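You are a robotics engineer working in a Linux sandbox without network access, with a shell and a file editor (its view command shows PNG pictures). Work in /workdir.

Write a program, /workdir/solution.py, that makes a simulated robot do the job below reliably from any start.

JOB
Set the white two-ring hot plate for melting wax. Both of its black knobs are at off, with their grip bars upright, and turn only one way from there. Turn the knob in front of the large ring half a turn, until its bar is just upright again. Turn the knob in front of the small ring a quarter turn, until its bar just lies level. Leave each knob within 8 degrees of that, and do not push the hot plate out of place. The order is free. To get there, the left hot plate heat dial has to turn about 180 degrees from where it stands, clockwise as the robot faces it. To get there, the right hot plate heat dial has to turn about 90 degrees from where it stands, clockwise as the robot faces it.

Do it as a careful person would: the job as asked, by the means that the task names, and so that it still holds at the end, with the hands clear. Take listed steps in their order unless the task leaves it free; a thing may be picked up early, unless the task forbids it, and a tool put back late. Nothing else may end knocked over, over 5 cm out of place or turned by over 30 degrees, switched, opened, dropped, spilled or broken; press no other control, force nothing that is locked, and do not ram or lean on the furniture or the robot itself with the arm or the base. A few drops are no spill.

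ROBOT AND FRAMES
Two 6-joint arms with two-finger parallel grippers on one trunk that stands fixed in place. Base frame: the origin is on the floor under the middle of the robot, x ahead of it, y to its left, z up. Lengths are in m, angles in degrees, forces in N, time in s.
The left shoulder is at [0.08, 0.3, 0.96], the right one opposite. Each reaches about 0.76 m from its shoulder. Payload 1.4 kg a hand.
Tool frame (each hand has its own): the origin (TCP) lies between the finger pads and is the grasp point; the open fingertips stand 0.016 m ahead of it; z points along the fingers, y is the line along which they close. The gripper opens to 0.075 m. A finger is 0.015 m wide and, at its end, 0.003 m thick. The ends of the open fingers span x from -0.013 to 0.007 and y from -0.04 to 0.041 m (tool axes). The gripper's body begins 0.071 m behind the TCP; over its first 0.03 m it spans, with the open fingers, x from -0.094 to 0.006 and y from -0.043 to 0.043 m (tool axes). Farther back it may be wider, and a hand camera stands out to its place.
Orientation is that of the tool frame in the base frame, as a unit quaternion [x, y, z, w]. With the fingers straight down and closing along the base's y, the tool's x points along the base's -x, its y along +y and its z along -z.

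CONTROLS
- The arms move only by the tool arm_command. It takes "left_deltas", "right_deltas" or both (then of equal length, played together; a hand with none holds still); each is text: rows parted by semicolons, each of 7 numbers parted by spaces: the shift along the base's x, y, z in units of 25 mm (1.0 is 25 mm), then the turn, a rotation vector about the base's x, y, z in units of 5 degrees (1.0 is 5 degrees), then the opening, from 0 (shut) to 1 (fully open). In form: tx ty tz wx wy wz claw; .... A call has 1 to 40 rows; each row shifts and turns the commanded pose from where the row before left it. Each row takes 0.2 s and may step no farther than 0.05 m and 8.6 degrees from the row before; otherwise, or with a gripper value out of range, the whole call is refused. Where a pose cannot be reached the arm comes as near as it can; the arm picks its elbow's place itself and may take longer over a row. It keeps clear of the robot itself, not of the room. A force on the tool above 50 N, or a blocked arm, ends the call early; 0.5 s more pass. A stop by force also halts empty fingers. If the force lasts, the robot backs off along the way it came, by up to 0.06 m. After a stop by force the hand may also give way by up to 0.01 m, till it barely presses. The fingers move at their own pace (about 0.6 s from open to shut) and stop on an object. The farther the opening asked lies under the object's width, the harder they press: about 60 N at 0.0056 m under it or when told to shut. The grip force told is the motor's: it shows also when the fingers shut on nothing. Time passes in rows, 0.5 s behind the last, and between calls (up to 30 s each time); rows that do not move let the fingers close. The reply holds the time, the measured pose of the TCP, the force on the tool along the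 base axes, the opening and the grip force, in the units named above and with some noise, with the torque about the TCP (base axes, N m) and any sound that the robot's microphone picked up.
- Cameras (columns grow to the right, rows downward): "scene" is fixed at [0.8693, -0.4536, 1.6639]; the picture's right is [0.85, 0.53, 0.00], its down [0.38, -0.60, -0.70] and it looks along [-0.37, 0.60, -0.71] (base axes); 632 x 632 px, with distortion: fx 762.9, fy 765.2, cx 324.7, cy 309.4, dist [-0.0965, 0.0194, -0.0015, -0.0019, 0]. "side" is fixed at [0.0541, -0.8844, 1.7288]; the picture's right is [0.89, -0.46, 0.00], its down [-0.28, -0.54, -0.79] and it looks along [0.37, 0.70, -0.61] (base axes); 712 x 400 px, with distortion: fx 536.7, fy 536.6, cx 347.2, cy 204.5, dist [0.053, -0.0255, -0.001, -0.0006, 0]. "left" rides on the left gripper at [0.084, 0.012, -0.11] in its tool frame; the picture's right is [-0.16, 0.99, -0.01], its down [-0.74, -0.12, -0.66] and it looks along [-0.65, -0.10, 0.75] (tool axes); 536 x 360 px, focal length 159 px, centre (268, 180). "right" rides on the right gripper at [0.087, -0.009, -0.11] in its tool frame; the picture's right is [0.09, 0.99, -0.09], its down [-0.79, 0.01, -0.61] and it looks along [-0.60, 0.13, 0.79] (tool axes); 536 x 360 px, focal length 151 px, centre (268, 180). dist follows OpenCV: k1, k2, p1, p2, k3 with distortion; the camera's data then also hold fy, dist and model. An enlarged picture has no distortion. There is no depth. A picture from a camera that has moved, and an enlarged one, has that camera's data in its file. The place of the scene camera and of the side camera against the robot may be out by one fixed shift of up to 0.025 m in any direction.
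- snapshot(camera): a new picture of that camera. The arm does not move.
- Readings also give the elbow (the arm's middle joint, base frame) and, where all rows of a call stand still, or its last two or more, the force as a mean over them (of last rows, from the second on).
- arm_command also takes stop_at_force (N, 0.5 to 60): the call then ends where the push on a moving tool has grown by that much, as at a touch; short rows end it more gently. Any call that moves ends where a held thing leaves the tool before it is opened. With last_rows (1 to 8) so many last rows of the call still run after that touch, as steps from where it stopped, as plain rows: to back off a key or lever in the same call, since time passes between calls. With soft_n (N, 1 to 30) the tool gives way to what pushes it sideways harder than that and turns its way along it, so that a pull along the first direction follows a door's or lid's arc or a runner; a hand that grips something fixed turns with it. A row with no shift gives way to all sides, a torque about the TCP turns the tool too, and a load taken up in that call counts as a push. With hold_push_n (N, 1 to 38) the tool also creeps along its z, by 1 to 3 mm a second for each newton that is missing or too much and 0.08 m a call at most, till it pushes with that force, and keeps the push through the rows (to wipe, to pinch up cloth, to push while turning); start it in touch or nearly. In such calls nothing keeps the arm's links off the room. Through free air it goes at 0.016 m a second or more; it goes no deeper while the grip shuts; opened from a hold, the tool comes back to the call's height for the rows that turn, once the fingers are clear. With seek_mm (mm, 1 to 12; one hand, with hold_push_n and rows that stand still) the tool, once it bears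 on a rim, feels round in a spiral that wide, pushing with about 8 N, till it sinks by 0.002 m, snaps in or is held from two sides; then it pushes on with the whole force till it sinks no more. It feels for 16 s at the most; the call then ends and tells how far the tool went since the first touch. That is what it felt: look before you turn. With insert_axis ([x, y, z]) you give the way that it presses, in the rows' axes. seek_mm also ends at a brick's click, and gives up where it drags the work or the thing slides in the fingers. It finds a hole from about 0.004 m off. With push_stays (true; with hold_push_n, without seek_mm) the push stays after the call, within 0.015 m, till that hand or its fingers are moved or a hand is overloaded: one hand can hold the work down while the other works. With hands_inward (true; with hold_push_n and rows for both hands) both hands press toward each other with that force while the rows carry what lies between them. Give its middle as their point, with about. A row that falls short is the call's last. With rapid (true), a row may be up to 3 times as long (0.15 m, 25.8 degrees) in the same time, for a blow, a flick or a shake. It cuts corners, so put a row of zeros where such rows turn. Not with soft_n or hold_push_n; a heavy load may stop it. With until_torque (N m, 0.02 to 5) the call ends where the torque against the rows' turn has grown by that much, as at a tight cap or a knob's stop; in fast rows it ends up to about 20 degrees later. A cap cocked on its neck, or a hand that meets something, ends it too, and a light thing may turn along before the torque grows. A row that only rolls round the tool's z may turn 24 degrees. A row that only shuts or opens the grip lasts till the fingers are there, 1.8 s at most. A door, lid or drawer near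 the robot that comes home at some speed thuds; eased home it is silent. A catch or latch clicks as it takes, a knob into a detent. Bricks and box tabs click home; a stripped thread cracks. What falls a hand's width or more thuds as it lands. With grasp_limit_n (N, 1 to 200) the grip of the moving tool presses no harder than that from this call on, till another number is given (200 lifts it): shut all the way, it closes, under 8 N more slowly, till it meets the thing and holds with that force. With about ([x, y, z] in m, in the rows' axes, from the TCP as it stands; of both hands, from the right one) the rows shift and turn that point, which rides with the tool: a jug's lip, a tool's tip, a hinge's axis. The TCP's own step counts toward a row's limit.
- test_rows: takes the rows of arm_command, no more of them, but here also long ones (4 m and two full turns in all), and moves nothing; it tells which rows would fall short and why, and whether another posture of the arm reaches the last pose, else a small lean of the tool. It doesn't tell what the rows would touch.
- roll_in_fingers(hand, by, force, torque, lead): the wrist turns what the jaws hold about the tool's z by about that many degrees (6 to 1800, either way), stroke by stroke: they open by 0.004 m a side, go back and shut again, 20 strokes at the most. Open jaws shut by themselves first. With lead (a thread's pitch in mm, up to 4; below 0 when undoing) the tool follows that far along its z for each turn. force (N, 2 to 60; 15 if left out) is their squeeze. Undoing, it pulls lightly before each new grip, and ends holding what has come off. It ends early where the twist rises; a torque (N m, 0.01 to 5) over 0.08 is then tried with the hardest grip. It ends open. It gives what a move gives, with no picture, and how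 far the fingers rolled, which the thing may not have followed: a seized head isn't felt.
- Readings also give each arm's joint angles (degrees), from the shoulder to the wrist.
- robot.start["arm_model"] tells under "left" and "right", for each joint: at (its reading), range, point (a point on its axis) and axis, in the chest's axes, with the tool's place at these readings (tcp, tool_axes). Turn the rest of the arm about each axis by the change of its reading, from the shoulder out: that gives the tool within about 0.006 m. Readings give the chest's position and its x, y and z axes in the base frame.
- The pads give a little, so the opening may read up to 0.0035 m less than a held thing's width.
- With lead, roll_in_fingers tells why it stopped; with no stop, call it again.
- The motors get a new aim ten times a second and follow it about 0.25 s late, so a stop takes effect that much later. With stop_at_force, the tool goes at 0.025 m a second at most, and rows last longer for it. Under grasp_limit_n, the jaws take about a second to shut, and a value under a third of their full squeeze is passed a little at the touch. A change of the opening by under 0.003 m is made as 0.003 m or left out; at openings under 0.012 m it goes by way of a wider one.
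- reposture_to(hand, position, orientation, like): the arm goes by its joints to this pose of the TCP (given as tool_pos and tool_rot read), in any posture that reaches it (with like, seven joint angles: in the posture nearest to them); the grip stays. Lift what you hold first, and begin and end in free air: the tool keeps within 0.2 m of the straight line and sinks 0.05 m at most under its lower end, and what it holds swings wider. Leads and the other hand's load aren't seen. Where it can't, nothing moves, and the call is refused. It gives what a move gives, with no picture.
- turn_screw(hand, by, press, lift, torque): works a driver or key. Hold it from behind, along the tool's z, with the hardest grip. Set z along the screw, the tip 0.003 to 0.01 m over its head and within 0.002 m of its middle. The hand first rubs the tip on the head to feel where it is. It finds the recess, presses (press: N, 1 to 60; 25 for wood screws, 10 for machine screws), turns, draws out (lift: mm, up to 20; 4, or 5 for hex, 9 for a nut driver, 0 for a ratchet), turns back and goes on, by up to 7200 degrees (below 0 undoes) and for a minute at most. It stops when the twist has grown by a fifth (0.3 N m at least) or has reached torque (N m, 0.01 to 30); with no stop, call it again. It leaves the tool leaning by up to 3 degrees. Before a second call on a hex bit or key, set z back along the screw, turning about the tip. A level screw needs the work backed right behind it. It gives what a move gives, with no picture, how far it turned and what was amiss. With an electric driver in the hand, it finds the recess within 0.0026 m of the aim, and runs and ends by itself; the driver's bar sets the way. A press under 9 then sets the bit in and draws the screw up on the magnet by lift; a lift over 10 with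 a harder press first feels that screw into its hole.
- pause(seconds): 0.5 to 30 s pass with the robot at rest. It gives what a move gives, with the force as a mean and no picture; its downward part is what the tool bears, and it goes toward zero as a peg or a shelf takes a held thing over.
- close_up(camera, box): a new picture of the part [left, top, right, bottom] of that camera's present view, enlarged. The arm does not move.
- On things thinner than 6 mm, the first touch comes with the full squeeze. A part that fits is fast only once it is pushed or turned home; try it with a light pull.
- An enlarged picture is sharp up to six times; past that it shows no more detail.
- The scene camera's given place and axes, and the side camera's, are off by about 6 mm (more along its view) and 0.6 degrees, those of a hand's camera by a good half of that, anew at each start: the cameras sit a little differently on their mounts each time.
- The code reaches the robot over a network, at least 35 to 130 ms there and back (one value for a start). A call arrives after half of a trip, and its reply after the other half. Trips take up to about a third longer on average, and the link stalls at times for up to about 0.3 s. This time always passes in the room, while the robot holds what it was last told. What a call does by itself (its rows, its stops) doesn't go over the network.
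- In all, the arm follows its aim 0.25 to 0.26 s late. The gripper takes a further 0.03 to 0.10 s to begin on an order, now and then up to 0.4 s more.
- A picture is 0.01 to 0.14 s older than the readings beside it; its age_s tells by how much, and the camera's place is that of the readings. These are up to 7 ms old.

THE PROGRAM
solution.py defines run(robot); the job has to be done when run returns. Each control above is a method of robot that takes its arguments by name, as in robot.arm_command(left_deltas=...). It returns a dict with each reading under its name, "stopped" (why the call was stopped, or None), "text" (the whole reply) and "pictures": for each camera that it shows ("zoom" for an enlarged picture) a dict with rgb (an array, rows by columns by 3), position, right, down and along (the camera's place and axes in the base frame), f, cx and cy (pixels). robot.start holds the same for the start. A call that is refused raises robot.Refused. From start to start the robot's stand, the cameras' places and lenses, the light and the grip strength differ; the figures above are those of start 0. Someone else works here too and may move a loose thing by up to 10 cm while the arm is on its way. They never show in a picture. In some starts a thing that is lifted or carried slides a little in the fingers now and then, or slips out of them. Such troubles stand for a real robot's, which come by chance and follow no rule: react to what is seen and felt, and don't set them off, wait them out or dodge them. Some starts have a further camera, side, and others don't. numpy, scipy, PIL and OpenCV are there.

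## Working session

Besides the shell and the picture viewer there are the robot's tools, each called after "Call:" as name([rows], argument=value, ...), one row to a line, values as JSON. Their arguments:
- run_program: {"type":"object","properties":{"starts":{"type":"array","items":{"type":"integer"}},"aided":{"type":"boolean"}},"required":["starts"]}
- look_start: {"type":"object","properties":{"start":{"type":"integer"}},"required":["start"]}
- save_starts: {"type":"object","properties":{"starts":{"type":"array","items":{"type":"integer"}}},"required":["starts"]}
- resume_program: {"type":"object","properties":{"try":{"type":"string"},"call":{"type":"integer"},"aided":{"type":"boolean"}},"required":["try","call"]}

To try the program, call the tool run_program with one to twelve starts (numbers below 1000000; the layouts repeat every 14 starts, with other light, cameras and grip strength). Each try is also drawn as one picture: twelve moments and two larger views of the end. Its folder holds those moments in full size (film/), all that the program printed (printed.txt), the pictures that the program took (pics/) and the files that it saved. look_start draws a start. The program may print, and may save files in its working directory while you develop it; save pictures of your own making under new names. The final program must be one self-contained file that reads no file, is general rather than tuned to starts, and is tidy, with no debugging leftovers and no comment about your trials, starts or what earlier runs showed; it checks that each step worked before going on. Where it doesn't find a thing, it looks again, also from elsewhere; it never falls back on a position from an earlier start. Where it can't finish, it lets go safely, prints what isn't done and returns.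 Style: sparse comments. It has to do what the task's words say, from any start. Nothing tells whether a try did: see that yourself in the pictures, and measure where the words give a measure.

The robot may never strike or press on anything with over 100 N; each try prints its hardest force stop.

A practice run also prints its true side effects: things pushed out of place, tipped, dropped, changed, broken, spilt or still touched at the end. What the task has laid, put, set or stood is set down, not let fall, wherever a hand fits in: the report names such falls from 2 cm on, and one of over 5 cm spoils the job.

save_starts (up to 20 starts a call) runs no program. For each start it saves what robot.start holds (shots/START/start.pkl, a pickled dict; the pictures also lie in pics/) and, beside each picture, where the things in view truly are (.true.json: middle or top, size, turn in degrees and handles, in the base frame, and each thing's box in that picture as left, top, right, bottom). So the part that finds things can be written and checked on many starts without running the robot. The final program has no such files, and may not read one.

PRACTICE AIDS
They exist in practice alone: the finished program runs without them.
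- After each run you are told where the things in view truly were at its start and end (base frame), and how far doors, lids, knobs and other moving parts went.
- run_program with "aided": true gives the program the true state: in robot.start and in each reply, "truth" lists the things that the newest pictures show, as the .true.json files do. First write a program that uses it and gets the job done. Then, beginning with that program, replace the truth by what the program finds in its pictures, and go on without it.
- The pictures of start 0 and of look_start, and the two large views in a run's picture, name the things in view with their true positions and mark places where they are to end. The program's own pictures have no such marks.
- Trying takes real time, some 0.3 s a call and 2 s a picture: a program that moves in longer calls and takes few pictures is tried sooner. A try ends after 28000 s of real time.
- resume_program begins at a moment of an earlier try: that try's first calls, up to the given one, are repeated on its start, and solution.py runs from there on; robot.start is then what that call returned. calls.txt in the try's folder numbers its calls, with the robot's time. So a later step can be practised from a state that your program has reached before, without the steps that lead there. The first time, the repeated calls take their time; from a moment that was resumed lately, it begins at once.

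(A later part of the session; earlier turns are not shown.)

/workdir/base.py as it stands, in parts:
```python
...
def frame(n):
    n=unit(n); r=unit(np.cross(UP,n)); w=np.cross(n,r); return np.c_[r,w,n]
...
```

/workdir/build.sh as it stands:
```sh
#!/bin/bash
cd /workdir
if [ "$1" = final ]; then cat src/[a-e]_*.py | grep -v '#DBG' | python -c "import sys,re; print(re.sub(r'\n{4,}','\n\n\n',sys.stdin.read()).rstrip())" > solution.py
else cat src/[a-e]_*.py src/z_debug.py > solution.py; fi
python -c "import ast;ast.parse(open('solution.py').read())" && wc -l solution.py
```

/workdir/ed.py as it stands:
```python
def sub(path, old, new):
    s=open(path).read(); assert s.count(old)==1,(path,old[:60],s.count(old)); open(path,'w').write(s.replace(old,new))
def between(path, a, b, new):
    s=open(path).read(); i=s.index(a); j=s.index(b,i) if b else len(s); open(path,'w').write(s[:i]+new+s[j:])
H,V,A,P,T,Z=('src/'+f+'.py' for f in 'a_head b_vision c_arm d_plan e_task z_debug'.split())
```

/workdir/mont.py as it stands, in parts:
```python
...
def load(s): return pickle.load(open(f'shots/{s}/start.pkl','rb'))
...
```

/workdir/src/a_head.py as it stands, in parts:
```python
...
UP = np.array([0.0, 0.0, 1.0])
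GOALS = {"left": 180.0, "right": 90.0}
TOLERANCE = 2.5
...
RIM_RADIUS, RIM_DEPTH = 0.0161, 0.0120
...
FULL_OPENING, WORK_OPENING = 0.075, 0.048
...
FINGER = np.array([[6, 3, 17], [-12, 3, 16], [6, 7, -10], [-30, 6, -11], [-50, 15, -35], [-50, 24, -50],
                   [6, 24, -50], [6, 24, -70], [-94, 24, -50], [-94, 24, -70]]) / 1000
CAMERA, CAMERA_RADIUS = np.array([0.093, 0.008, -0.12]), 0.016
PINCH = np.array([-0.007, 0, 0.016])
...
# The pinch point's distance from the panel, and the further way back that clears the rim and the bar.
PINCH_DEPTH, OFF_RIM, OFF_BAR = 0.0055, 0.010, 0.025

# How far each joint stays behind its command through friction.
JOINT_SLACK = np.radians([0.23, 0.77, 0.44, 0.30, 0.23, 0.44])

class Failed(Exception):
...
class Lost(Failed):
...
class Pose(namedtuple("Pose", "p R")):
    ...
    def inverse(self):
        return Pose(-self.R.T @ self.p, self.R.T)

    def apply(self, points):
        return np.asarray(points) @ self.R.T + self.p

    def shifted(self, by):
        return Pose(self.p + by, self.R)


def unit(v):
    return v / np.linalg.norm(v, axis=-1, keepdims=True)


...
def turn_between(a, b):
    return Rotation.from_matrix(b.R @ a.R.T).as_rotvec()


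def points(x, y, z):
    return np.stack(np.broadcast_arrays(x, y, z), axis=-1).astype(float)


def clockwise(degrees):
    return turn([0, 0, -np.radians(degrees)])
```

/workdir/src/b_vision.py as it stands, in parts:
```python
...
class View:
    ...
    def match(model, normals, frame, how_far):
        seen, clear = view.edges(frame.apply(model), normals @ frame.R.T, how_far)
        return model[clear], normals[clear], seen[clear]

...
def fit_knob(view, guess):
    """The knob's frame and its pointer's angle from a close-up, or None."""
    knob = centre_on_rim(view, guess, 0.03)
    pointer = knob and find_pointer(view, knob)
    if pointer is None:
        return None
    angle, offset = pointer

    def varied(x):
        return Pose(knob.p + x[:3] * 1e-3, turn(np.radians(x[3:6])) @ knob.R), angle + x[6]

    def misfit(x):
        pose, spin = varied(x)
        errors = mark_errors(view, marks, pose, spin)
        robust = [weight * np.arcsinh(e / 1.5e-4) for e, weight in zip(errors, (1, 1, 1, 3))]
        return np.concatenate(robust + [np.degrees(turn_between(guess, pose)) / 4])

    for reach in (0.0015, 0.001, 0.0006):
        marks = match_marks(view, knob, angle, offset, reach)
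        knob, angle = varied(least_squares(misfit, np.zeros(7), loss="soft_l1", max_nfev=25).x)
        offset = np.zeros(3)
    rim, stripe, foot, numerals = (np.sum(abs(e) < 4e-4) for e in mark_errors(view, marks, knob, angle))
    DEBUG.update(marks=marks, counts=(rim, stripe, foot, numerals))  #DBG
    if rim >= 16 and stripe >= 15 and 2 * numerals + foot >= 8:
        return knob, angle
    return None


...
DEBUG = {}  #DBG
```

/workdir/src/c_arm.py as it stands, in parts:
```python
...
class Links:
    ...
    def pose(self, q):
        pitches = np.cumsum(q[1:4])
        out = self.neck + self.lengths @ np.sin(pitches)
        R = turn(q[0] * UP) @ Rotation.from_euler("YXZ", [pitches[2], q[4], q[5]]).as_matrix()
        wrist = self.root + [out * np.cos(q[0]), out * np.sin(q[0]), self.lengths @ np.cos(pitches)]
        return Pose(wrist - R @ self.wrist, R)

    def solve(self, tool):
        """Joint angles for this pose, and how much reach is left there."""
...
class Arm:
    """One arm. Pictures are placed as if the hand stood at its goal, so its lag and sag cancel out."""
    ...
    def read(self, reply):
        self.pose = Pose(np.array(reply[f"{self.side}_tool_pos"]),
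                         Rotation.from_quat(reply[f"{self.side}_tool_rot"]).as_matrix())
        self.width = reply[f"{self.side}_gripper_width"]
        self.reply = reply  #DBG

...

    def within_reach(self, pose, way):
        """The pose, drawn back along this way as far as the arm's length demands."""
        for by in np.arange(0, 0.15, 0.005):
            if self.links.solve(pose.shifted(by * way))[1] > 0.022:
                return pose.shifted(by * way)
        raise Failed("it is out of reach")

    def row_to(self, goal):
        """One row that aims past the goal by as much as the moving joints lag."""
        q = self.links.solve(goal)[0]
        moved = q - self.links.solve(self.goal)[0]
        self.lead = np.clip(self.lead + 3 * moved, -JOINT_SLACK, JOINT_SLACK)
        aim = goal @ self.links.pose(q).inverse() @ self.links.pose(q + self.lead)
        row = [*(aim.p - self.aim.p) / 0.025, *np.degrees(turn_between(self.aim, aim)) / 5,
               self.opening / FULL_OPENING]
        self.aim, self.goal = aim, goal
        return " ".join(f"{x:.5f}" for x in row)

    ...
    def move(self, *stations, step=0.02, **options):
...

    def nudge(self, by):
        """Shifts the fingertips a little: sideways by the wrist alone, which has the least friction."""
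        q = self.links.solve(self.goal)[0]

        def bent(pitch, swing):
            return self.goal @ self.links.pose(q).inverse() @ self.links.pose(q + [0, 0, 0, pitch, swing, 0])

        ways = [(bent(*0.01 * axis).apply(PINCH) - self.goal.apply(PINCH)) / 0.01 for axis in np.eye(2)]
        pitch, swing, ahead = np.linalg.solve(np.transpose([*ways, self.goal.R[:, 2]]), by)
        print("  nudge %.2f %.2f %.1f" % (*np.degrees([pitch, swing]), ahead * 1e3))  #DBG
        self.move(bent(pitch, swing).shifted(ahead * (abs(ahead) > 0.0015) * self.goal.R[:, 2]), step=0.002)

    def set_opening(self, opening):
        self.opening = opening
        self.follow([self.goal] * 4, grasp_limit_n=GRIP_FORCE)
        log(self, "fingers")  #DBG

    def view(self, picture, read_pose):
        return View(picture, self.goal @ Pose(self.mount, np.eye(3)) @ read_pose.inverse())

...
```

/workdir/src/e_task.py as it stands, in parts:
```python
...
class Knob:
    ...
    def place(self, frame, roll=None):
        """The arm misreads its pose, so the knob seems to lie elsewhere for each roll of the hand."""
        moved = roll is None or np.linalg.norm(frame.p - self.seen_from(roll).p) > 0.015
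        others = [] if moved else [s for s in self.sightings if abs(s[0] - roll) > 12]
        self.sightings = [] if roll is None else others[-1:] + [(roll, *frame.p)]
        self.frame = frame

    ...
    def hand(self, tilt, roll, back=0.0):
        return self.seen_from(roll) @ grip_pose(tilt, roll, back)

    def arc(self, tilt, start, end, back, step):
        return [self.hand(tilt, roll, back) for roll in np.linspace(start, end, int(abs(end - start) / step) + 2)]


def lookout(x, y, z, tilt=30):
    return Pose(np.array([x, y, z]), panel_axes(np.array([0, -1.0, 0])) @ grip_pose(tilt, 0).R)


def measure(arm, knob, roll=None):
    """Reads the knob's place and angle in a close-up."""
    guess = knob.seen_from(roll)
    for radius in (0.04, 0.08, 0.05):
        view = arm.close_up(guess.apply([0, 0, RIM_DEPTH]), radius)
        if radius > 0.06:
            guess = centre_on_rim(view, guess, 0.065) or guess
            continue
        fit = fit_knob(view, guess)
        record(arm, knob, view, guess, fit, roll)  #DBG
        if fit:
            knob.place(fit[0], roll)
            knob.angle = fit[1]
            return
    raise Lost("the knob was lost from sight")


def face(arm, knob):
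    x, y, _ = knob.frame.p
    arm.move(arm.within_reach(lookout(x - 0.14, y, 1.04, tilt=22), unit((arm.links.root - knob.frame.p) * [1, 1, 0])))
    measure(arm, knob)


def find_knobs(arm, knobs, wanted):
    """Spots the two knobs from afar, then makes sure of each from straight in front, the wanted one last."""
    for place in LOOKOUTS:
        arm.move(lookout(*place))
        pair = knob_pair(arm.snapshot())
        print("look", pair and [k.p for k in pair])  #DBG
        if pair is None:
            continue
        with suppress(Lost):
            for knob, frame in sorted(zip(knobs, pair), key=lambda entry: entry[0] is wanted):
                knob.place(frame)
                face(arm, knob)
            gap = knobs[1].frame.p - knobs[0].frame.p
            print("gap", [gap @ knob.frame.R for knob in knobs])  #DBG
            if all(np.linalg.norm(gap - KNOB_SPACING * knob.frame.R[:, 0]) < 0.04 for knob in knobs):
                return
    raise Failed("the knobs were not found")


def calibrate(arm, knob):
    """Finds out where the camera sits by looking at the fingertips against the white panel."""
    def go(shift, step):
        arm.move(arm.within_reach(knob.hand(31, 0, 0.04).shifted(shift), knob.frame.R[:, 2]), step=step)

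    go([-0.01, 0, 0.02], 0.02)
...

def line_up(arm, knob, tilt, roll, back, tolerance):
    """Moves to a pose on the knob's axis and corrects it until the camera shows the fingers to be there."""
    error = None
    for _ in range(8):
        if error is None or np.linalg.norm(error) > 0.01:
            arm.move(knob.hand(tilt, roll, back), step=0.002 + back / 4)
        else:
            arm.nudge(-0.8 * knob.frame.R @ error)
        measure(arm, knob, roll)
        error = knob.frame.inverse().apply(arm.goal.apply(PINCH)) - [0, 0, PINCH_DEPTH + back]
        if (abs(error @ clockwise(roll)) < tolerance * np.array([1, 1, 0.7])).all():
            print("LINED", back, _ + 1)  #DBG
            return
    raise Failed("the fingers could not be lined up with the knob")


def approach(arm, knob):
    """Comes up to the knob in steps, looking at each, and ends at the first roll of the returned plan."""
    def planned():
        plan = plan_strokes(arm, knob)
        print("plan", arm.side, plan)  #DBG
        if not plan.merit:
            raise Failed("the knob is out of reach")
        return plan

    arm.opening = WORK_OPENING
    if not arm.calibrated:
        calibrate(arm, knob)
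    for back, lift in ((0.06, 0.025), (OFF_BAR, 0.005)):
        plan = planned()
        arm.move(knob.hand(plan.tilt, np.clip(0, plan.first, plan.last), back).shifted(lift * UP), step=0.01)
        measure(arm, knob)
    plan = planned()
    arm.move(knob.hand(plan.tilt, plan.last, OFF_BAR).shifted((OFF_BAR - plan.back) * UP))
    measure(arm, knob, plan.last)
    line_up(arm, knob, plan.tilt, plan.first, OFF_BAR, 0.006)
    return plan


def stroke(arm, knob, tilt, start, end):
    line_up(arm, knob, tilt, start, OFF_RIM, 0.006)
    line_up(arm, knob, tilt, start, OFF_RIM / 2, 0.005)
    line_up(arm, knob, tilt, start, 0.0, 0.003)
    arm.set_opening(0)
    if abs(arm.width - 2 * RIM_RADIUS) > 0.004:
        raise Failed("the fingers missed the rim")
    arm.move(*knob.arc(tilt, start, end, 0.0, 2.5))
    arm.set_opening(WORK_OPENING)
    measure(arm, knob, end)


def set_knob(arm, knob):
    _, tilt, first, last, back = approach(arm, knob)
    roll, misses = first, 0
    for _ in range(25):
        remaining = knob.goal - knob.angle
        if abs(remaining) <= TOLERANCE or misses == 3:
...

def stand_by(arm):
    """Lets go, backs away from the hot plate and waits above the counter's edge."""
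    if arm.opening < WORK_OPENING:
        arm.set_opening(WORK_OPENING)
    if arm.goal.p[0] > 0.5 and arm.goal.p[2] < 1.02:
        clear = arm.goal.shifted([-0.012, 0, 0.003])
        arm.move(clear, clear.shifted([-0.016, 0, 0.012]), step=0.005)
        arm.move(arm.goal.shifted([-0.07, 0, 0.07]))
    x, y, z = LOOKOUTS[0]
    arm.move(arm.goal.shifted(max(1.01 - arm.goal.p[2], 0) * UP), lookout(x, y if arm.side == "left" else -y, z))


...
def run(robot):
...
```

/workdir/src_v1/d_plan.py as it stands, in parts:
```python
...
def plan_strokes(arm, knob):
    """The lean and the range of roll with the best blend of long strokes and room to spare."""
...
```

```bash
cd /workdir && grep -h "STROKE" runs/014_start56/log.txt runs/013_start48/log.txt; n=$(grep -n "STROKE right" runs/014_start56/log.txt | sed -n 3p | cut -d: -f1); sed -n "$((n-6)),$((n+22))p" runs/014_start56/log.txt | sed 's/ dq.*lead/ lead/; s/right roll//' | cut -c1-200
```

```text
STROKE left asked 30.0 got 27.6 -> 28.6
STROKE left asked 30.0 got 27.2 -> 55.8
STROKE left asked 30.0 got 31.9 -> 87.6
STROKE left asked 30.0 got 28.4 -> 116.0
STROKE left asked 30.0 got 22.4 -> 138.4
STROKE left asked 30.0 got 28.8 -> 167.2
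STROKE left asked 12.8 got 13.9 -> 181.1
STROKE right asked 30.0 got 30.6 -> 30.4
STROKE right asked 30.0 got 30.2 -> 60.6
STROKE right asked 29.4 got 37.9 -> 98.5
STROKE right asked -8.5 got -7.1 -> 91.5
STROKE left asked 65.0 got 69.7 -> 68.7
STROKE left asked 65.0 got 70.5 -> 139.2
STROKE left asked 40.8 got 41.5 -> 180.7
STROKE right asked 65.0 got 70.7 -> 69.5
STROKE right asked 20.5 got 20.5 -> 90.0
  SEEN 75  50.0 angle 69.9 moved [ 0.9 -0.6  0.5] [ 0.2 -0.3  0.2] pinch [-0.7  1.1  6.5] (41, 23, 20, 6)
LINED 0.0 2
  fingers t242.0 p [ 0.722  -0.041   0.9678] err [ 0.8 -0.1 -1.2] [ 0.1  0.  -0.2] lead [-0.23  0.77 -0.44  0.3   0.23  0.04] F [0.7, 0.6, 1.0] [0.03, -0.06, 0.03] w 0.0331 22.3
  move t245.4 p [ 0.7181 -0.0443  0.967 ] err [-1.4  1.3 -0.8] [-0.8  0.3  0.6] lead [-0.23 -0.22  0.44 -0.3  -0.23  0.44] F [4.2, 1.4, 0.0] [-0.05, -0.03, 0.1] w 0.0331 22.3
  fingers t247.0 p [ 0.7182 -0.0442  0.9675] err [-1.3  1.4 -0.3] [-0.2  0.5  0.4] lead [-0.23 -0.22  0.44 -0.3  -0.23  0.44] F [3.4, 0.7, 1.4] [-0.07, 0.05, 0.01] w 0.048 0.0
  SEEN 76  79.39934224576733 angle 98.5 moved [ 0.7  0.5 -0.3] [1.  0.2 0.2] pinch [-0.7 -0.4  5.8] (42, 23, 10, 2)
STROKE right asked 29.4 got 37.9 -> 98.5
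  move t249.6 p [ 0.7102 -0.0413  0.9734] err [-1.1  1.1  4.5] [ 0.  -0.7 -0. ] lead [ 0.23  0.77 -0.44  0.3   0.23 -0.44] F [-7.6, -2.5, -0.3] [0.07, -0.04, 0.02] w 0.048 0.0
  move t250.6 p [ 0.7102 -0.0413  0.9734] err [-1.1  1.1  4.5] [ 0.  -0.7 -0. ] lead [ 0.23  0.77 -0.44  0.3   0.23 -0.44] F [-7.3, -2.9, -0.3] [0.07, -0.02, 0.04] w 0.048 0.1
  SEEN 77  58.527155262695786 angle 99.4 moved [-2.9 -5.5  0.8] [-2.   0.4  0.2] pinch [ 2.8  4.9 14.9] (37, 23, 19, 6)
LINED 0.01 1
  move t252.3 p [ 0.7146 -0.0383  0.965 ] err [-0.5  1.4  1. ] [ 0.1  0.  -0.2] lead [ 0.07  0.77 -0.44  0.3  -0.23  0.44] F [-3.9, -1.8, 0.4] [-0.02, 0.0, 0.02] w 0.048 0.1
  SEEN 78  58.527155262695786 angle 99.6 moved [1.  4.2 0.5] [ 0.5  0.1 -0.3] pinch [-0.9 -4.1 10. ] (41, 23, 9, 5)
LINED 0.005 1
  move t254.1 p [ 0.72   -0.0412  0.9659] err [-0.2  0.1 -1.1] [-0.   0.3 -0.2] lead [-0.23  0.77 -0.44  0.3  -0.23  0.44] F [-6.7, -2.3, -0.2] [-0.03, 0.0, -0.04] w 0.048 0.0
  SEEN 79  58.527155262695786 angle 99.3 moved [ 1.5  2.5 -0.3] [0.4 0.  0. ] pinch [-1.5 -2.5  5.8] (40, 23, 16, 4)
LINED 0.0 1
  fingers t256.6 p [ 0.7201 -0.0409  0.9668] err [-0.1  0.4 -0.2] [ 0.1  0.1 -0.3] lead [-0.23  0.77 -0.44  0.3  -0.23  0.44] F [-7.4, -1.7, -0.2] [-0.05, -0.1, -0.03] w 0.0328 24.1
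  move t258.4 p [ 0.7208 -0.0389  0.9671] err [-0.   3.9 -2.4] [ 0.9  0.3 -0.3] lead [ 0.23  0.77 -0.44  0.3   0.23 -0.44] F [1.2, 0.6, 0.3] [0.0, 0.31, -0.11] w 0.0328 24.1
  fingers t260.0 p [ 0.7206 -0.0399  0.968 ] err [-0.2  2.9 -1.5] [0.  0.1 0.1] lead [ 0.23  0.77 -0.44  0.3   0.23 -0.44] F [-7.7, -2.4, -1.5] [0.08, -0.03, 0.01] w 0.048 0.0
  SEEN 80  50.0 angle 91.5 moved [ 1.3  0.4 -0.9] [-0.1 -0.6 -0. ] pinch [-1.2 -0.4  6.4] (38, 23, 20, 6)
STROKE right asked -8.5 got -7.1 -> 91.5
  move t262.4 p [ 0.6964 -0.0412  0.9686] err [-0.7  0.9 -5.5] [ 0.1  0.8 -0.1] lead [ 0.23 -0.77  0.44 -0.3   0.23  0.44] F [9.0, 1.9, 0.5] [-0.03, 0.11, 0.05] w 0.048 0.0
  SEEN 81  50 angle 92.1 moved [-5.8  5.1  2. ] [ 0.4  0.3 -0.2] pinch [ 5.6 -4.9 28.6] (40, 23, 18, 6)
  move t265.1 p [ 0.6674 -0.0405  0.9861] err [-1.7  1.6 -3. ] [0.1 0.6 0. ] lead [ 0.23 -0.77  0.44 -0.3   0.23  0.44] F [7.7, 1.5, 0.4] [-0.05, 0.03, 0.07] w 0.048 0.1
  move t266.8 p [ 0.5984 -0.0404  1.06  ] err [-0.7  1.7  0.9] [ 0.2 -0.1  0.1] lead [ 0.23 -0.77  0.44  0.3   0.23  0.44] F [5.5, 1.4, 0.2] [0.01, -0.08, 0.06] w 0.048 0.0
  move t270.4 p [ 0.4211 -0.2199  1.0922] err [1.1 0.1 2.2] [-0.  -0.3  0.1] lead [-0.23 -0.77  0.44  0.3   0.23 -0.44] F [3.8, 2.1, 2.2] [0.08, -0.09, -0.05] w 0.048 0.0
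The right knob is turned by 92 degrees.
keys ['stopped', 'text', '4.62 times; it has an f, cx and cy of its own', 'truth', 'pictures']
```

```bash
cd /workdir && python - <<'E'
from ed import *
between(A,'    def nudge(','    def set_opening','')
sub(H,"[0.23, 0.77, 0.44, 0.30, 0.23, 0.44]","[0.19, 0.92, 0.50, 0.33, 0.28, 0.33]")
sub(V,"np.sum(abs(e) < 4e-4)","np.sum(abs(e) < 2.2 * pixel)")
sub(V,"    rim, stripe, foot, numerals = (","    pixel = np.linalg.norm(knob.p - view.pose.p) / view.f\n    rim, stripe, foot, numerals = (")
between(T,'def line_up(','def stand_by','''def approach(arm, knob):
    """Comes up to the knob in steps, looking at each, and ends at the first roll of the returned plan."""
    arm.opening = WORK_OPENING
    if not arm.calibrated:
        calibrate(arm, knob)
    for back, lift in ((0.06, 0.035), (OFF_BAR, 0.01)):
        plan = plan_strokes(arm, knob)
        print("plan", arm.side, plan)  #DBG
        if not plan.merit:
            raise Failed("it is out of reach")
        roll = np.clip(0, plan.first, plan.last)
        arm.move(knob.hand(plan.tilt, roll, back).shifted(knob.frame.R @ clockwise(roll) @ [0, lift, 0]), step=0.01)
        measure(arm, knob)
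    closer = plan_strokes(arm, knob)
    plan = closer if closer.merit else plan
    print("plan", arm.side, plan)  #DBG
    for roll in (plan.last, plan.first) if plan.back == OFF_BAR else (plan.first,):
        arm.move(knob.hand(plan.tilt, roll, OFF_BAR))
        measure(arm, knob, roll)
    return plan


def line_up(arm, knob, tilt, roll):
    """Brings the open fingers round the rim. Each step ends going forward, so that friction acts alike."""
    def advance(back):
        arm.move(knob.hand(tilt, roll, back + OFF_RIM / 2), knob.hand(tilt, roll, back), step=0.002)
        measure(arm, knob, roll)
        error = knob.frame.inverse().apply(arm.goal.apply(PINCH)) - [0, 0, PINCH_DEPTH + back]
        return max(abs(error @ clockwise(roll)) / GRIP_ROOM)

    measure(arm, knob, roll)
    for back, leeway in ((OFF_RIM / 2, 2.0), (0.0, 1.0)):
        if not any(advance(back) < leeway + 0.1 * tries for tries in range(6)):
            raise Failed("the fingers could not be lined up with it")
        print("LINED", back)  #DBG


def twist(arm, knob, tilt, start, end):
    arm.set_opening(0)
    if abs(arm.width - 2 * RIM_RADIUS) > 0.004:
        raise Failed("the fingers missed its rim")
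    arm.move(*knob.arc(tilt, start, end, 0.0, 2.5))
    arm.set_opening(WORK_OPENING)
    measure(arm, knob, end)


def set_knob(arm, knob):
    _, tilt, first, last, back = approach(arm, knob)
    roll, misses = first, 0
    for _ in range(25):
        remaining = knob.goal - knob.angle
        if abs(remaining) <= TOLERANCE or misses == 3:
            break
        size = min(abs(remaining), last - first)
        start = np.clip(-size / 2, first, last - size) + size * (remaining < 0)
        arm.move(*knob.arc(tilt, roll, start, back, 4), knob.hand(tilt, start, OFF_RIM), step=0.006)
        line_up(arm, knob, tilt, start)
        roll = np.clip(start + knob.goal - knob.angle, first, last)
        before = knob.angle  #DBG
        twist(arm, knob, tilt, start, roll)
        print("STROKE %s asked %.1f got %.1f -> %.1f" % (knob.name, roll - start, knob.angle - before, knob.angle))  #DBG
        misses = misses + 1 if abs(remaining) - abs(knob.goal - knob.angle) < 0.2 * size else 0
    rest = np.clip(0, first, last)
    arm.move(*knob.arc(tilt, roll, rest, back, 4), knob.hand(tilt, rest, OFF_BAR).shifted(0.004 * UP), step=0.006)
    measure(arm, knob, rest)
    if abs(knob.goal - knob.angle) > 2 * TOLERANCE:
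        raise Failed(f"it stands at {knob.angle:.0f} degrees")


''')
sub(T,'Lost("the knob was lost from sight")','Lost("it was lost from sight")')
sub(H,'''PINCH_DEPTH, OFF_RIM, OFF_BAR = 0.0055, 0.010, 0.025
''','''PINCH_DEPTH, OFF_RIM, OFF_BAR = 0.0055, 0.010, 0.025
GRIP_ROOM = np.array([0.004, 0.003, 0.0021])  # along the closing line, across it, in depth
''')
E
./build.sh
cat > t14.py <<'E'
# kinematic dry run: least true clearance and reach per phase
import json,types,glob,sys,inspect,base
exec(''.join(open('src/'+f).read() for f in ('a_head.py','b_vision.py','c_arm.py','d_plan.py','e_task.py')))
from mont import load
_print=print
def print(*a): pass
def log(*a): pass
def dump(): pass
def hull(side):
    around=np.arange(8)*np.pi/4
    body=points(-0.044+0.035*np.cos(around),0.035*np.sin(around),np.array([[-0.1],[-0.14],[-0.19]]))
    f=FINGER+[0,WORK_OPENING/2,0]; H=np.vstack([f,f*[1,-1,1],*body,CAMERA*[1,1 if side=='left' else -1,1]]); return H,np.r_[np.zeros(len(H)-1),0.016]
def true_clear(tool,side):
    H,rad=hull(side); P=tool.apply(H); o=[]
    for n,r in(('trivet',.09),('kettle base',.09),('kettle base plug',.035),('kettle',.12)):
        t=TT[n]; a=np.hypot(*(P[:,:2]-t['centre'][:2]-[DX,0]).T)-r; b=P[:,2]-t['foot_top_z'][1]
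        o.append((np.where((a>0)&(b>0),np.hypot(a,b),np.maximum(a,b))-rad).min())
    return min(o)
def follow(self,goals,**k):
    ph=[f.function for f in inspect.stack()[1:6] if f.function in('stand_by','face','calibrate','approach','line_up','twist','set_knob','find_knobs')][0]
    for g in goals:
        key=CUR[0]+self.side[0]; c=OUT.setdefault(key,{}).setdefault(ph,[1,1]); c[0]=min(c[0],true_clear(g,self.side)); c[1]=min(c[1],self.links.solve(g)[1])
    if self.opening==0: ANG[CUR[0]]-=np.degrees(turn_between(self.goal,goals[-1]))@TRUE[CUR[0]].R[:,2]
    self.goal=self.pose=goals[-1]; self.width=max(self.opening,0.033)
Arm.follow=follow; Arm.snapshot=lambda s:None; Arm.close_up=lambda *a:None
def knob_pair(v): return [TRUE['left'],TRUE['right']]
def mount_error(*a): DEBUG.update(shift=0,matched=0); return np.zeros(3)
def record(*a): pass
def measure(arm,knob,roll=None): knob.place(TRUE[knob.name],roll); knob.angle=ANG[knob.name]
_att=attempt
def attempt(l,r,ks,k): CUR[0]=k.name; _att(l,r,ks,k)
for s,DX in [(0,0.02),(0,0.01),(0,0),(10,0.015),(10,0),(9,0),(4,0),(7,0),(1,0)]:
    TT={t['name']:t for f in glob.glob(f'shots/{s}/pics/*.true.json') for t in json.load(open(f))['things']}
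    TRUE={n:Pose(np.array(TT[n+' hot plate heat dial']['pivot'])+[DX,0,0],base.frame(TT[n+' hot plate heat dial']['axis'])) for n in GOALS}
    ANG=dict(left=0,right=0); OUT={}; CUR=['']
    run(types.SimpleNamespace(start=load(s),Refused=KeyError))
    for k,v in OUT.items(): _print(s,DX,k,'%.0f'%ANG[k[:-1]],' '.join('%s %d/%d'%(p[:6],c[0]*1e3,c[1]*1e3) for p,c in v.items()))
E
python t14.py
```

```text
745 solution.py
0 0.02 leftl 180 stand_ 11/29 find_k 155/139 face 75/26 calibr 30/23 approa 10/22 set_kn 4/13 line_u 8/4 twist 8/4
0 0.02 rightl 0 stand_ 101/26 find_k 155/139 face 75/26
0 0.02 rightr 0 stand_ 61/23 face 89/23
0 0.01 leftl 180 stand_ 15/29 find_k 151/139 face 75/24 calibr 31/22 approa 10/22 set_kn 4/11 line_u 6/5 twist 6/5
0 0.01 rightl 90 stand_ 102/24 find_k 151/139 face 75/24
0 0.01 rightr 90 stand_ 54/32 face 89/22 calibr 67/22 approa 53/26 set_kn 35/17 line_u 66/9 twist 37/9
0 0 leftl 180 stand_ 17/31 find_k 148/139 face 75/22 calibr 35/23 approa 14/23 set_kn 4/14 line_u 9/7 twist 9/7
0 0 rightl 90 stand_ 102/22 find_k 148/139 face 75/22
0 0 rightr 90 stand_ 47/35 face 89/25 calibr 68/22 approa 54/27 set_kn 36/20 line_u 72/12 twist 40/12
10 0.015 leftl 180 stand_ 22/34 find_k 136/139 face 71/32 calibr 29/35 approa 8/26 set_kn 7/20 line_u 12/11 twist 12/11
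10 0.015 rightl 90 stand_ 27/33 find_k 136/139 face 71/32 approa 22/29 set_kn 18/15 line_u 19/24 twist 17/10
10 0 leftl 180 stand_ 28/39 find_k 136/139 face 71/42 calibr 29/48 approa 21/31 set_kn 18/25 line_u 16/23 twist 16/16
10 0 rightl 90 stand_ 29/36 find_k 136/139 face 71/42 approa 24/31 set_kn 20/18 line_u 21/35 twist 19/13
9 0 leftl 180 stand_ 34/41 find_k 147/139 face 82/48 calibr 28/64 approa 28/34 set_kn 25/24 line_u 24/30 twist 24/18
9 0 rightl 90 stand_ 51/35 find_k 147/139 face 82/48 approa 43/30 set_kn 41/17 line_u 40/58 twist 40/13
4 0 leftl 180 stand_ 37/48 find_k 138/139 face 73/48 calibr 28/70 approa 29/40 set_kn 26/33 line_u 24/35 twist 24/26
4 0 rightl 90 stand_ 31/35 find_k 138/139 face 73/48 approa 26/31 set_kn 22/18 line_u 22/45 twist 21/15
7 0 leftl 180 stand_ 37/102 find_k 149/139 face 84/106 calibr 29/129 approa 29/99 set_kn 26/93 line_u 25/95 twist 25/86
7 0 rightl 90 stand_ 47/49 find_k 149/139 face 84/106 approa 36/30 set_kn 36/17 line_u 36/49 twist 37/14
1 0 leftl 180 stand_ 36/64 find_k 133/139 face 68/125 calibr 28/86 approa 28/56 set_kn 25/50 line_u 23/42 twist 23/41
1 0 rightl 90 stand_ 35/44 find_k 133/139 face 68/125 approa 27/34 set_kn 25/19 line_u 24/40 twist 23/16
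```

```bash
cd /workdir && python - <<'E'
from ed import *
between(A,'    def within_reach(','    def row_to','''    def first_in_reach(self, poses):
        for pose in poses:
            if self.links.solve(pose)[1] > 0.02:
                return pose
        raise Failed("it is out of reach")

''')
between(T,'def face(','def find_knobs','''def face(arm, knob):
    spot = lookout(knob.frame.p[0] - 0.14, knob.frame.p[1], 1.04, tilt=22)
    nearer = unit((arm.links.root - spot.p) * [1, 1, 0])
    arm.move(arm.first_in_reach(spot.shifted(by * nearer) for by in np.arange(0, 0.15, 0.01)))
    measure(arm, knob)


''')
sub(T,'''        arm.move(arm.within_reach(knob.hand(31, 0, 0.04).shifted(shift), knob.frame.R[:, 2]), step=step)
''','''        arm.move(arm.first_in_reach(knob.hand(31, roll, back).shifted(shift) for roll in range(0, 71, 10)
                                    for back in np.linspace(0.04, 0.09, 6)), step=step)
''')
E
./build.sh; sed -i 's/\[(0,0.02),/[(0,0.03),(0,0.02),/' t14.py; python t14.py | head -12
```

```text
746 solution.py
0 0.03 leftl 180 stand_ 4/31 find_k 159/139 face 75/20 calibr 18/20 approa 4/24 set_kn 2/14 line_u 4/5 twist 13/5
0 0.03 rightl 90 stand_ 100/20 find_k 159/139 face 75/20
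0 0.03 rightr 90 stand_ 51/30 face 89/20 calibr 57/19 approa 44/27 set_kn 33/15 line_u 48/7 twist 35/7
0 0.02 leftl 180 stand_ 11/29 find_k 155/139 face 75/27 calibr 20/20 approa 10/22 set_kn 4/13 line_u 8/4 twist 8/4
0 0.02 rightl 90 stand_ 100/27 find_k 155/139 face 75/27
0 0.02 rightr 90 stand_ 56/32 face 89/27 calibr 61/20 approa 46/27 set_kn 34/17 line_u 62/8 twist 37/8
0 0.01 leftl 180 stand_ 15/29 find_k 151/139 face 75/25 calibr 30/26 approa 10/22 set_kn 4/11 line_u 6/5 twist 6/5
0 0.01 rightl 90 stand_ 101/25 find_k 151/139 face 75/25
0 0.01 rightr 90 stand_ 54/32 face 89/26 calibr 64/22 approa 53/29 set_kn 35/17 line_u 66/9 twist 37/9
0 0 leftl 180 stand_ 17/31 find_k 148/139 face 75/23 calibr 33/20 approa 14/24 set_kn 4/14 line_u 9/7 twist 9/7
0 0 rightl 90 stand_ 102/23 find_k 148/139 face 75/23
0 0 rightr 90 stand_ 47/35 face 89/25 calibr 66/23 approa 54/30 set_kn 36/20 line_u 72/12 twist 40/12
```

Call:
run_program(starts=[42,70], aided=true)

```text
start 42: the program ran to its end; ended at 256 s after 166 calls; force stops 0; side effects: none; picture: runs/015_start42/film.png
truly, at the start (base frame, m): left hot plate heat dial middle [0.756, 0.195, 0.955], turned to 210.0 degrees (shut 210.0, open 0.0); right hot plate heat dial middle [0.732, -0.033, 0.955], turned to 210.0 degrees (shut 210.0, open 0.0); trivet middle [0.499, -0.165, 0.92], turned -135.0 degrees; kettle base cord middle [0.578, 0.35, 0.942]; kettle base middle [0.563, 0.163, 0.923], turned -96.0 degrees; kettle base plug middle [0.588, 0.402, 1.061], turned -6.0 degrees; kettle middle [0.481, -0.612, 1.009], turned -96.0 degrees; kitchen scale tare button middle [0.667, -0.318, 0.93], slid to -0.0 (shut 0.0, open 0.002); kettle lid middle [0.485, -0.584, 1.11], turned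 to -0.0 degrees (shut 0.0, open 82.0); left glassware cupboard door middle [0.404, -0.334, 0.492], turned to 0.0 degrees (shut 0.0, open 94.0); top craft drawer unit drawer middle [0.649, 0.106, 0.777], slid to 0.0 (shut 0.0, open 0.475); scallop shell middle [0.663, -0.513, 0.921], turned -92.0 degrees
truly, at the end (base frame, m): left hot plate heat dial middle [0.756, 0.195, 0.955], turned to 30.0 degrees (shut 210.0, open 0.0); right hot plate heat dial middle [0.732, -0.033, 0.955], turned to 121.0 degrees (shut 210.0, open 0.0); trivet middle [0.499, -0.165, 0.92], turned -135.0 degrees; kettle base middle [0.562, 0.164, 0.923], turned -96.0 degrees; kettle base plug middle [0.588, 0.402, 1.061], turned -6.0 degrees; kettle base cord middle [0.577, 0.351, 0.942]; kitchen scale tare button middle [0.667, -0.318, 0.93], slid to -0.0 (shut 0.0, open 0.002); kettle lid middle [0.485, -0.584, 1.11], turned to -0.0 degrees (shut 0.0, open 82.0); kitchen scale middle [0.758, -0.272, 0.92], turned -96.0 degrees; kettle middle [0.481, -0.612, 1.009], turned -96.0 degrees; top craft drawer unit drawer middle [0.649, 0.106, 0.777], slid to 0.0 (shut 0.0, open 0.475); scallop shell middle [0.663, -0.513, 0.921], turned -92.0 degrees; cube of soft wax middle [0.784, -0.406, 0.924]
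truly, parts that move: left hot plate heat dial turns from 210 (shut) to 0 (open) degrees: 210 at the start, 30 to 210 on the way, 30 at the end; right hot plate heat dial turns from 210 (shut) to 0 (open) degrees: 210 at the start, 121 to 210 on the way, 121 at the end; kitchen scale tare button slides from 0 (shut) to 2 (open) mm: -0 at the start, -0 to -0 on the way, -0 at the end; kettle lid turns from 0 (shut) to 82 (open) degrees: -0 at the start, -0 to -0 on the way, -0 at the end; left glassware cupboard door turns from 0 (shut) to 94 (open) degrees: 0 at the start, 0 to 0 on the way, 0 at the end; top craft drawer unit drawer slides from 0 (shut) to 475 (open) mm: 0 at the start, 0 to 0 on the way, 0 at the end; second craft drawer unit drawer slides from 0 (shut) to 475 (open) mm: 0 at the start, 0 to 0 on the way, 0 at the end; desk fan speed dial turns from 0 (shut) to 120 (open) degrees: 0 at the start, 0 to 0 on the way, 0 at the end
The left knob is turned by 179 degrees.
The right knob is turned by 89 degrees.

start 70: the program ran to its end; ended at 340 s after 223 calls; force stops 0; side effects: none; picture: runs/015_start70/film.png
truly, at the start (base frame, m): left hot plate heat dial middle [0.756, 0.195, 0.955], turned to 210.0 degrees (shut 210.0, open 0.0); right hot plate heat dial middle [0.732, -0.033, 0.955], turned to 210.0 degrees (shut 210.0, open 0.0); trivet middle [0.499, -0.165, 0.92], turned -135.0 degrees; kettle base cord middle [0.578, 0.35, 0.942]; kettle base middle [0.563, 0.163, 0.923], turned -96.0 degrees; kettle switch middle [0.383, -0.625, 0.933], turned to -0.0 degrees (shut 0.0, open 14.0); kettle base plug middle [0.588, 0.402, 1.061], turned -6.0 degrees; kettle middle [0.481, -0.612, 1.009], turned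 -96.0 degrees; kitchen scale tare button middle [0.667, -0.318, 0.93], slid to -0.0 (shut 0.0, open 0.002); kettle lid middle [0.485, -0.584, 1.11], turned to -0.0 degrees (shut 0.0, open 82.0); left glassware cupboard door middle [0.404, -0.334, 0.492], turned to 0.0 degrees (shut 0.0, open 94.0); top craft drawer unit drawer middle [0.649, 0.106, 0.777], slid to 0.0 (shut 0.0, open 0.475); scallop shell middle [0.663, -0.513, 0.921], turned -92.0 degrees; cockle shell middle [0.649, -0.576, 0.923], turned -80.0 degrees
truly, at the end (base frame, m): left hot plate heat dial middle [0.756, 0.195, 0.955], turned to 30.3 degrees (shut 210.0, open 0.0); right hot plate heat dial middle [0.732, -0.033, 0.955], turned to 119.2 degrees (shut 210.0, open 0.0); trivet middle [0.499, -0.165, 0.92], turned -135.0 degrees; kettle base middle [0.563, 0.163, 0.923], turned -96.0 degrees; kettle base plug middle [0.588, 0.402, 1.061], turned -6.0 degrees; kettle base cord middle [0.578, 0.35, 0.942]; kitchen scale tare button middle [0.667, -0.318, 0.93], slid to -0.0 (shut 0.0, open 0.002); kettle lid middle [0.485, -0.584, 1.11], turned to -0.0 degrees (shut 0.0, open 82.0); kitchen scale middle [0.758, -0.272, 0.92], turned -96.0 degrees; kettle middle [0.481, -0.612, 1.009], turned -96.0 degrees; scallop shell middle [0.663, -0.513, 0.921], turned -92.0 degrees; top craft drawer unit drawer middle [0.649, 0.106, 0.777], slid to 0.0 (shut 0.0, open 0.475); kettle switch middle [0.383, -0.625, 0.933], turned to -0.0 degrees (shut 0.0, open 14.0); cube of soft wax middle [0.784, -0.406, 0.924]
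truly, parts that move: left hot plate heat dial turns from 210 (shut) to 0 (open) degrees: 210 at the start, 30.3 to 210 on the way, 30.3 at the end; right hot plate heat dial turns from 210 (shut) to 0 (open) degrees: 210 at the start, 119.2 to 210 on the way, 119.2 at the end; kettle switch turns from 0 (shut) to 14 (open) degrees: -0 at the start, -0 to -0 on the way, -0 at the end; kitchen scale tare button slides from 0 (shut) to 2 (open) mm: -0 at the start, -0 to -0 on the way, -0 at the end; kettle lid turns from 0 (shut) to 82 (open) degrees: -0 at the start, -0 to -0 on the way, -0 at the end; left glassware cupboard door turns from 0 (shut) to 94 (open) degrees: 0 at the start, 0 to 0 on the way, 0 at the end; top craft drawer unit drawer slides from 0 (shut) to 475 (open) mm: 0 at the start, 0 to 0 on the way, 0 at the end; second craft drawer unit drawer slides from 0 (shut) to 475 (open) mm: 0 at the start, 0 to 0 on the way, 0 at the end
Trouble with the left knob: the left arm fell short (out of reach).
  NOFIT 18 (30, 14, 31, 4)
  NOFIT 19 (34, 14, 31, 4)
Trouble with the left knob: the fingers could not be lined up with it.
The left knob is turned by 179 degrees.
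The right knob is turned by 91 degrees.
```

```bash
cd /workdir && cat > brief.py <<'E'
import sys,re
L=open(f'runs/{sys.argv[1]}/log.txt').read().splitlines(); a,b=int(sys.argv[2]),int(sys.argv[3])
for i,l in enumerate(L[a-1:b],a):
    l=re.sub(r'\[ +','[',re.sub(r' +',' ',l)).replace(' ]',']')
    if re.match(r'(left_|right_|chest|clock|left joints)',l): continue
    l=re.sub(r' dq \[[^\]]*\]','',l); l=re.sub(r'roll (-?\d+)\.\d+',r'roll \1',l)
    l=re.sub(r'lead \[([^\]]*)\]',lambda m:''.join('+' if float(x)>0 else '-' for x in m.group(1).split()),l)
    print(i,l[:170])
E
grep -n "^plan\|STROKE\|NOFIT\|Trouble\|mount" runs/015_start70/log.txt | cut -c1-120 | head -30; n=$(grep -n Trouble runs/015_start70/log.txt | head -1 | cut -d: -f1); python brief.py 015_start70 12 $n
```

```text
12:  mount True [-1.9632 -1.539  -2.8803] [1. 1.]
14:plan left Plan(merit=0.001993306796769928, tilt=20, first=45, last=80, back=0.01)
17:plan left Plan(merit=0.0017156947434932783, tilt=20, first=50, last=80, back=0.01)
20:plan left Plan(merit=0.0017156947434932783, tilt=20, first=50, last=80, back=0.01)
39:STROKE left asked 30.0 got 24.8 -> 25.1
76:Trouble with the left knob: the left arm fell short (out of reach).
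83:  NOFIT 18 (30, 14, 31, 4)
84:  NOFIT 19 (34, 14, 31, 4)
92:plan left Plan(merit=0.0022862194097060307, tilt=21, first=45, last=80, back=0.01)
95:plan left Plan(merit=0.0017156947434932783, tilt=20, first=50, last=80, back=0.01)
98:plan left Plan(merit=0.0015457951764607162, tilt=19, first=50, last=80, back=0.01)
115:STROKE left asked 30.0 got 26.7 -> 80.3
136:Trouble with the left knob: the fingers could not be lined up with it.
145:plan left Plan(merit=0.0022862194097060307, tilt=21, first=45, last=80, back=0.01)
148:plan left Plan(merit=0.0016211665250465508, tilt=20, first=50, last=80, back=0.01)
151:plan left Plan(merit=0.0015457951764607162, tilt=19, first=50, last=80, back=0.01)
166:STROKE left asked 30.0 got 28.0 -> 109.7
179:STROKE left asked 30.0 got 27.2 -> 138.5
194:STROKE left asked 30.0 got 27.2 -> 167.4
207:STROKE left asked 12.0 got 11.1 -> 179.2
229:  mount True [-2.3336 -0.3356  3.5685] [0.96 0.76]
231:plan right Plan(merit=0.004486110660162252, tilt=32, first=55, last=80, back=0.01)
234:plan right Plan(merit=0.005127797694070269, tilt=31, first=50, last=80, back=0.01)
237:plan right Plan(merit=0.005127797694070269, tilt=31, first=50, last=80, back=0.01)
252:STROKE right asked 30.0 got 25.9 -> 25.9
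265:STROKE right asked 30.0 got 31.0 -> 56.7
278:STROKE right asked 30.0 got 30.5 -> 85.8
291:STROKE right asked 4.5 got 4.7 -> 90.2
12  mount True [-1.9632 -1.539 -2.8803] [1. 1.]
13  SEEN 4 left roll None angle -0.6 moved [-0.2 8.5 3.5] [0.1 0.2 -0.2] pinch [-0.1 -5.5 92.7] (45, 23, 31, 8)
14 plan left Plan(merit=0.001993306796769928, tilt=20, first=45, last=80, back=0.01)
15  move t21.2 p [0.6911 0.1836 0.9876] err [-1.4 1. -4.5] [0.2 0.9 -0.2] -++--+ F [-0.1, 1.6, 1.0] [-0.06, 0.05, -0.02] w 0.0481 0.1
16  SEEN 5 left roll None angle -0.2 moved [4.3 -2.1 -7.] [0.9 -0.3 -0.5] pinch [20.7 28.1 71.9] (40, 23, 21, 8)
17 plan left Plan(merit=0.0017156947434932783, tilt=20, first=50, last=80, back=0.01)
18  move t23.6 p [0.7303 0.192 0.9617] err [0.1 0.4 -0.9] [-0.1 0.1 0.] ++--++ F [-8.3, 2.4, 0.1] [0.01, 0.01, 0.06] w 0.0481 0.0
19  SEEN 6 left roll None angle -0.0 moved [-4.2 -3.2 0.6] [-1.3 0.1 -0.2] pinch [11.7 9. 30.1] (42, 22, 20, 8)
20 plan left Plan(merit=0.0017156947434932783, tilt=20, first=50, last=80, back=0.01)
21  move t25.1 p [0.7278 0.2045 0.9471] err [-1.5 1. -7.2] [0.4 0.8 0.2] +-+-++ F [-2.8, 1.1, -1.2] [0.0, 0.05, 0.05] w 0.0481 0.0
22  SEEN 7 left roll 50 angle 0.6 moved [1. 7.6 -0.2] [0.7 -0.4 0.5] pinch [-0.9 -7.2 30.8] (31, 21, 12, 8)
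23  move t27.4 p [0.7453 0.2006 0.9556] err [-0.1 -0.3 -2.4] [0.3 0.4 0.1] ++-++- F [-5.9, 0.6, 0.5] [0.03, -0.06, 0.05] w 0.0481 0.0
24  SEEN 8 left roll 50 angle 0.8 moved [-1.4 -5.1 0.2] [-0.4 -0.1 0.] pinch [1.5 5. 15.3] (32, 23, 20, 6)
25  move t29.7 p [0.7503 0.2016 0.9513] err [1. -0.3 -0.9] [0.2 0.2 0.2] ++-+++ F [-14.7, 4.3, 0.2] [0.0, -0.13, 0.04] w 0.0481 0.2
26  SEEN 9 left roll 50 angle 0.4 moved [-1.2 -0.3 2.9] [-0.3 0.3 -0.1] pinch [1.1 0.3 7.6] (31, 23, 21, 6)
27 LINED 0.005
28  move t31.9 p [0.7515 0.2044 0.947] err [0.1 1.7 -4.6] [0.3 0.6 0.2] ++-+-+ F [-8.2, 1.8, 0.1] [-0.06, -0.09, 0.0] w 0.0481 0.1
29  SEEN 10 left roll 50 angle 1.3 moved [0.7 4.7 2.1] [1.2 0.1 0.1] pinch [-0.8 -4.7 3.5] (27, 23, 19, 4)
30  move t34.8 p [0.7503 0.2031 0.9546] err [0.1 1. -1.6] [0.2 0.4 0.1] ++-+-+ F [-8.5, 2.4, -0.8] [0.01, -0.11, 0.0] w 0.0481 0.0
31  SEEN 11 left roll 50 angle 0.7 moved [3. -4.3 -3.6] [-1.1 -0.3 -0.2] pinch [-3. 4.1 9.2] (30, 23, 21, 6)
32  move t37.1 p [0.7522 0.2002 0.95] err [-0.4 1.3 -1.7] [-0.1 0.1 -0.1] ++-+++ F [-8.4, 2.7, 0.7] [-0.01, -0.1, 0.04] w 0.0481 0.0
33  SEEN 12 left roll 50 angle 0.3 moved [0.3 1. 1.2] [-0.3 0.3 -0.1] pinch [-0.3 -1. 4.3] (30, 23, 22, 6)
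34 LINED 0.0
35  fingers t39.7 p [0.7523 0.201 0.9514] err [-0.3 2.1 -0.3] [0.6 0.5 -0.1] ++-+++ F [-9.2, 2.9, 0.1] [0.01, 0.11, 0.0] w 0.033 23.6
36  move t43.3 p [0.7556 0.1983 0.949] err [3.8 -0.5 -4.5] [-0.9 0.3 -1.7] --+--+ F [10.9, -1.2, -1.6] [-0.06, 0.04, -0.05] w 0.0328 21.0
37  fingers t45.8 p [0.7564 0.199 0.9483] err [4.6 0.2 -5.2] [-1. 0.5 -1.8] --+--+ F [-0.7, 0.1, 0.0] [-0.01, -0.01, -0.01] w 0.0476 0.1
38  SEEN 13 left roll 80 angle 25.1 moved [1.3 0.4 0.4] [1.2 1.7 -1.] pinch [-1.4 -0.3 5.1] (25, 23, 9, 4)
39 STROKE left asked 30.0 got 24.8 -> 25.1
40  move t49.3 p [0.7416 0.1986 0.9492] err [-0.1 -0.1 -5.3] [0.4 0.6 -0.2] ++-++- F [-6.5, 0.4, -0.8] [0.05, -0.06, 0.02] w 0.0476 0.1
41  SEEN 14 left roll 50 angle 25.5 moved [-3.1 1.8 -1.7] [-0.7 -1.5 1.2] pinch [3.5 -2.1 17.1] (35, 23, 21, 6)
42  move t51.7 p [0.7498 0.2018 0.9545] err [0.8 -0.1 -0.8] [0.2 0.2 0.2] ++-++- F [-8.5, 1.9, -1.5] [0.0, -0.06, 0.04] w 0.0476 0.1
43  SEEN 15 left roll 50 angle 26.2 moved [-0.7 -3.3 1.9] [-0.5 -0.4 0.1] pinch [0.8 3.2 8.6] (33, 23, 21, 6)
44 LINED 0.005
45  move t53.9 p [0.7519 0.2028 0.9495] err [0.4 0.4 -2.2] [0.1 -0. 0.] ++-++- F [-10.9, 2.3, -1.0] [-0.03, -0.08, 0.06] w 0.0476 0.1
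46  SEEN 16 left roll 50 angle 26.1 moved [-0.1 1.7 0.4] [-0.2 0.2 -0.1] pinch [0.1 -1.7 5.1] (32, 23, 22, 6)
47 LINED 0.0
48  fingers t56.5 p [0.7533 0.2038 0.9502] err [1.8 1.4 -1.5] [0.2 -0.3 0.1] ++-++- F [-4.9, 1.3, 0.6] [0.05, 0.06, -0.02] w 0.0333 22.7
49  move t60.1 p [0.7552 0.1986 0.9494] err [3.8 1.1 -4.7] [-1. 0.9 -1.9] --+--+ F [9.9, 0.0, -0.9] [-0.05, 0.14, -0.03] w 0.033 22.3
60 left hand out of reach, approached as far as the arm can: row 1 (row 1: the arm can't take that pose from this posture; short by 0.0 m and 3.0 degrees)
73  move t64.5 p [0.7224 0.1957 0.9736] err [-5.7 -3.8 10.4] [0.2 0.5 -0.2] --+--- F [7.0, -0.5, -0.6] [0.02, 0.06, -0.06] w 0.0481 0.0
74  move t66.3 p [0.6528 0.1958 1.0484] err [-5.3 -3.7 15.2] [-0. -0.4 0.1] --++-- F [5.5, -0.3, -0.1] [-0.03, -0.04, -0.04] w 0.0481 0.1
75  move t70.7 p [0.413 0.2167 1.1059] err [-7. -3.3 15.9] [-0.2 -0.1 -0.2] +-+++- F [2.7, -1.8, 1.8] [0.04, -0.04, -0.01] w 0.0481 0.1
76 Trouble with the left knob: the left arm fell short (out of reach).
```

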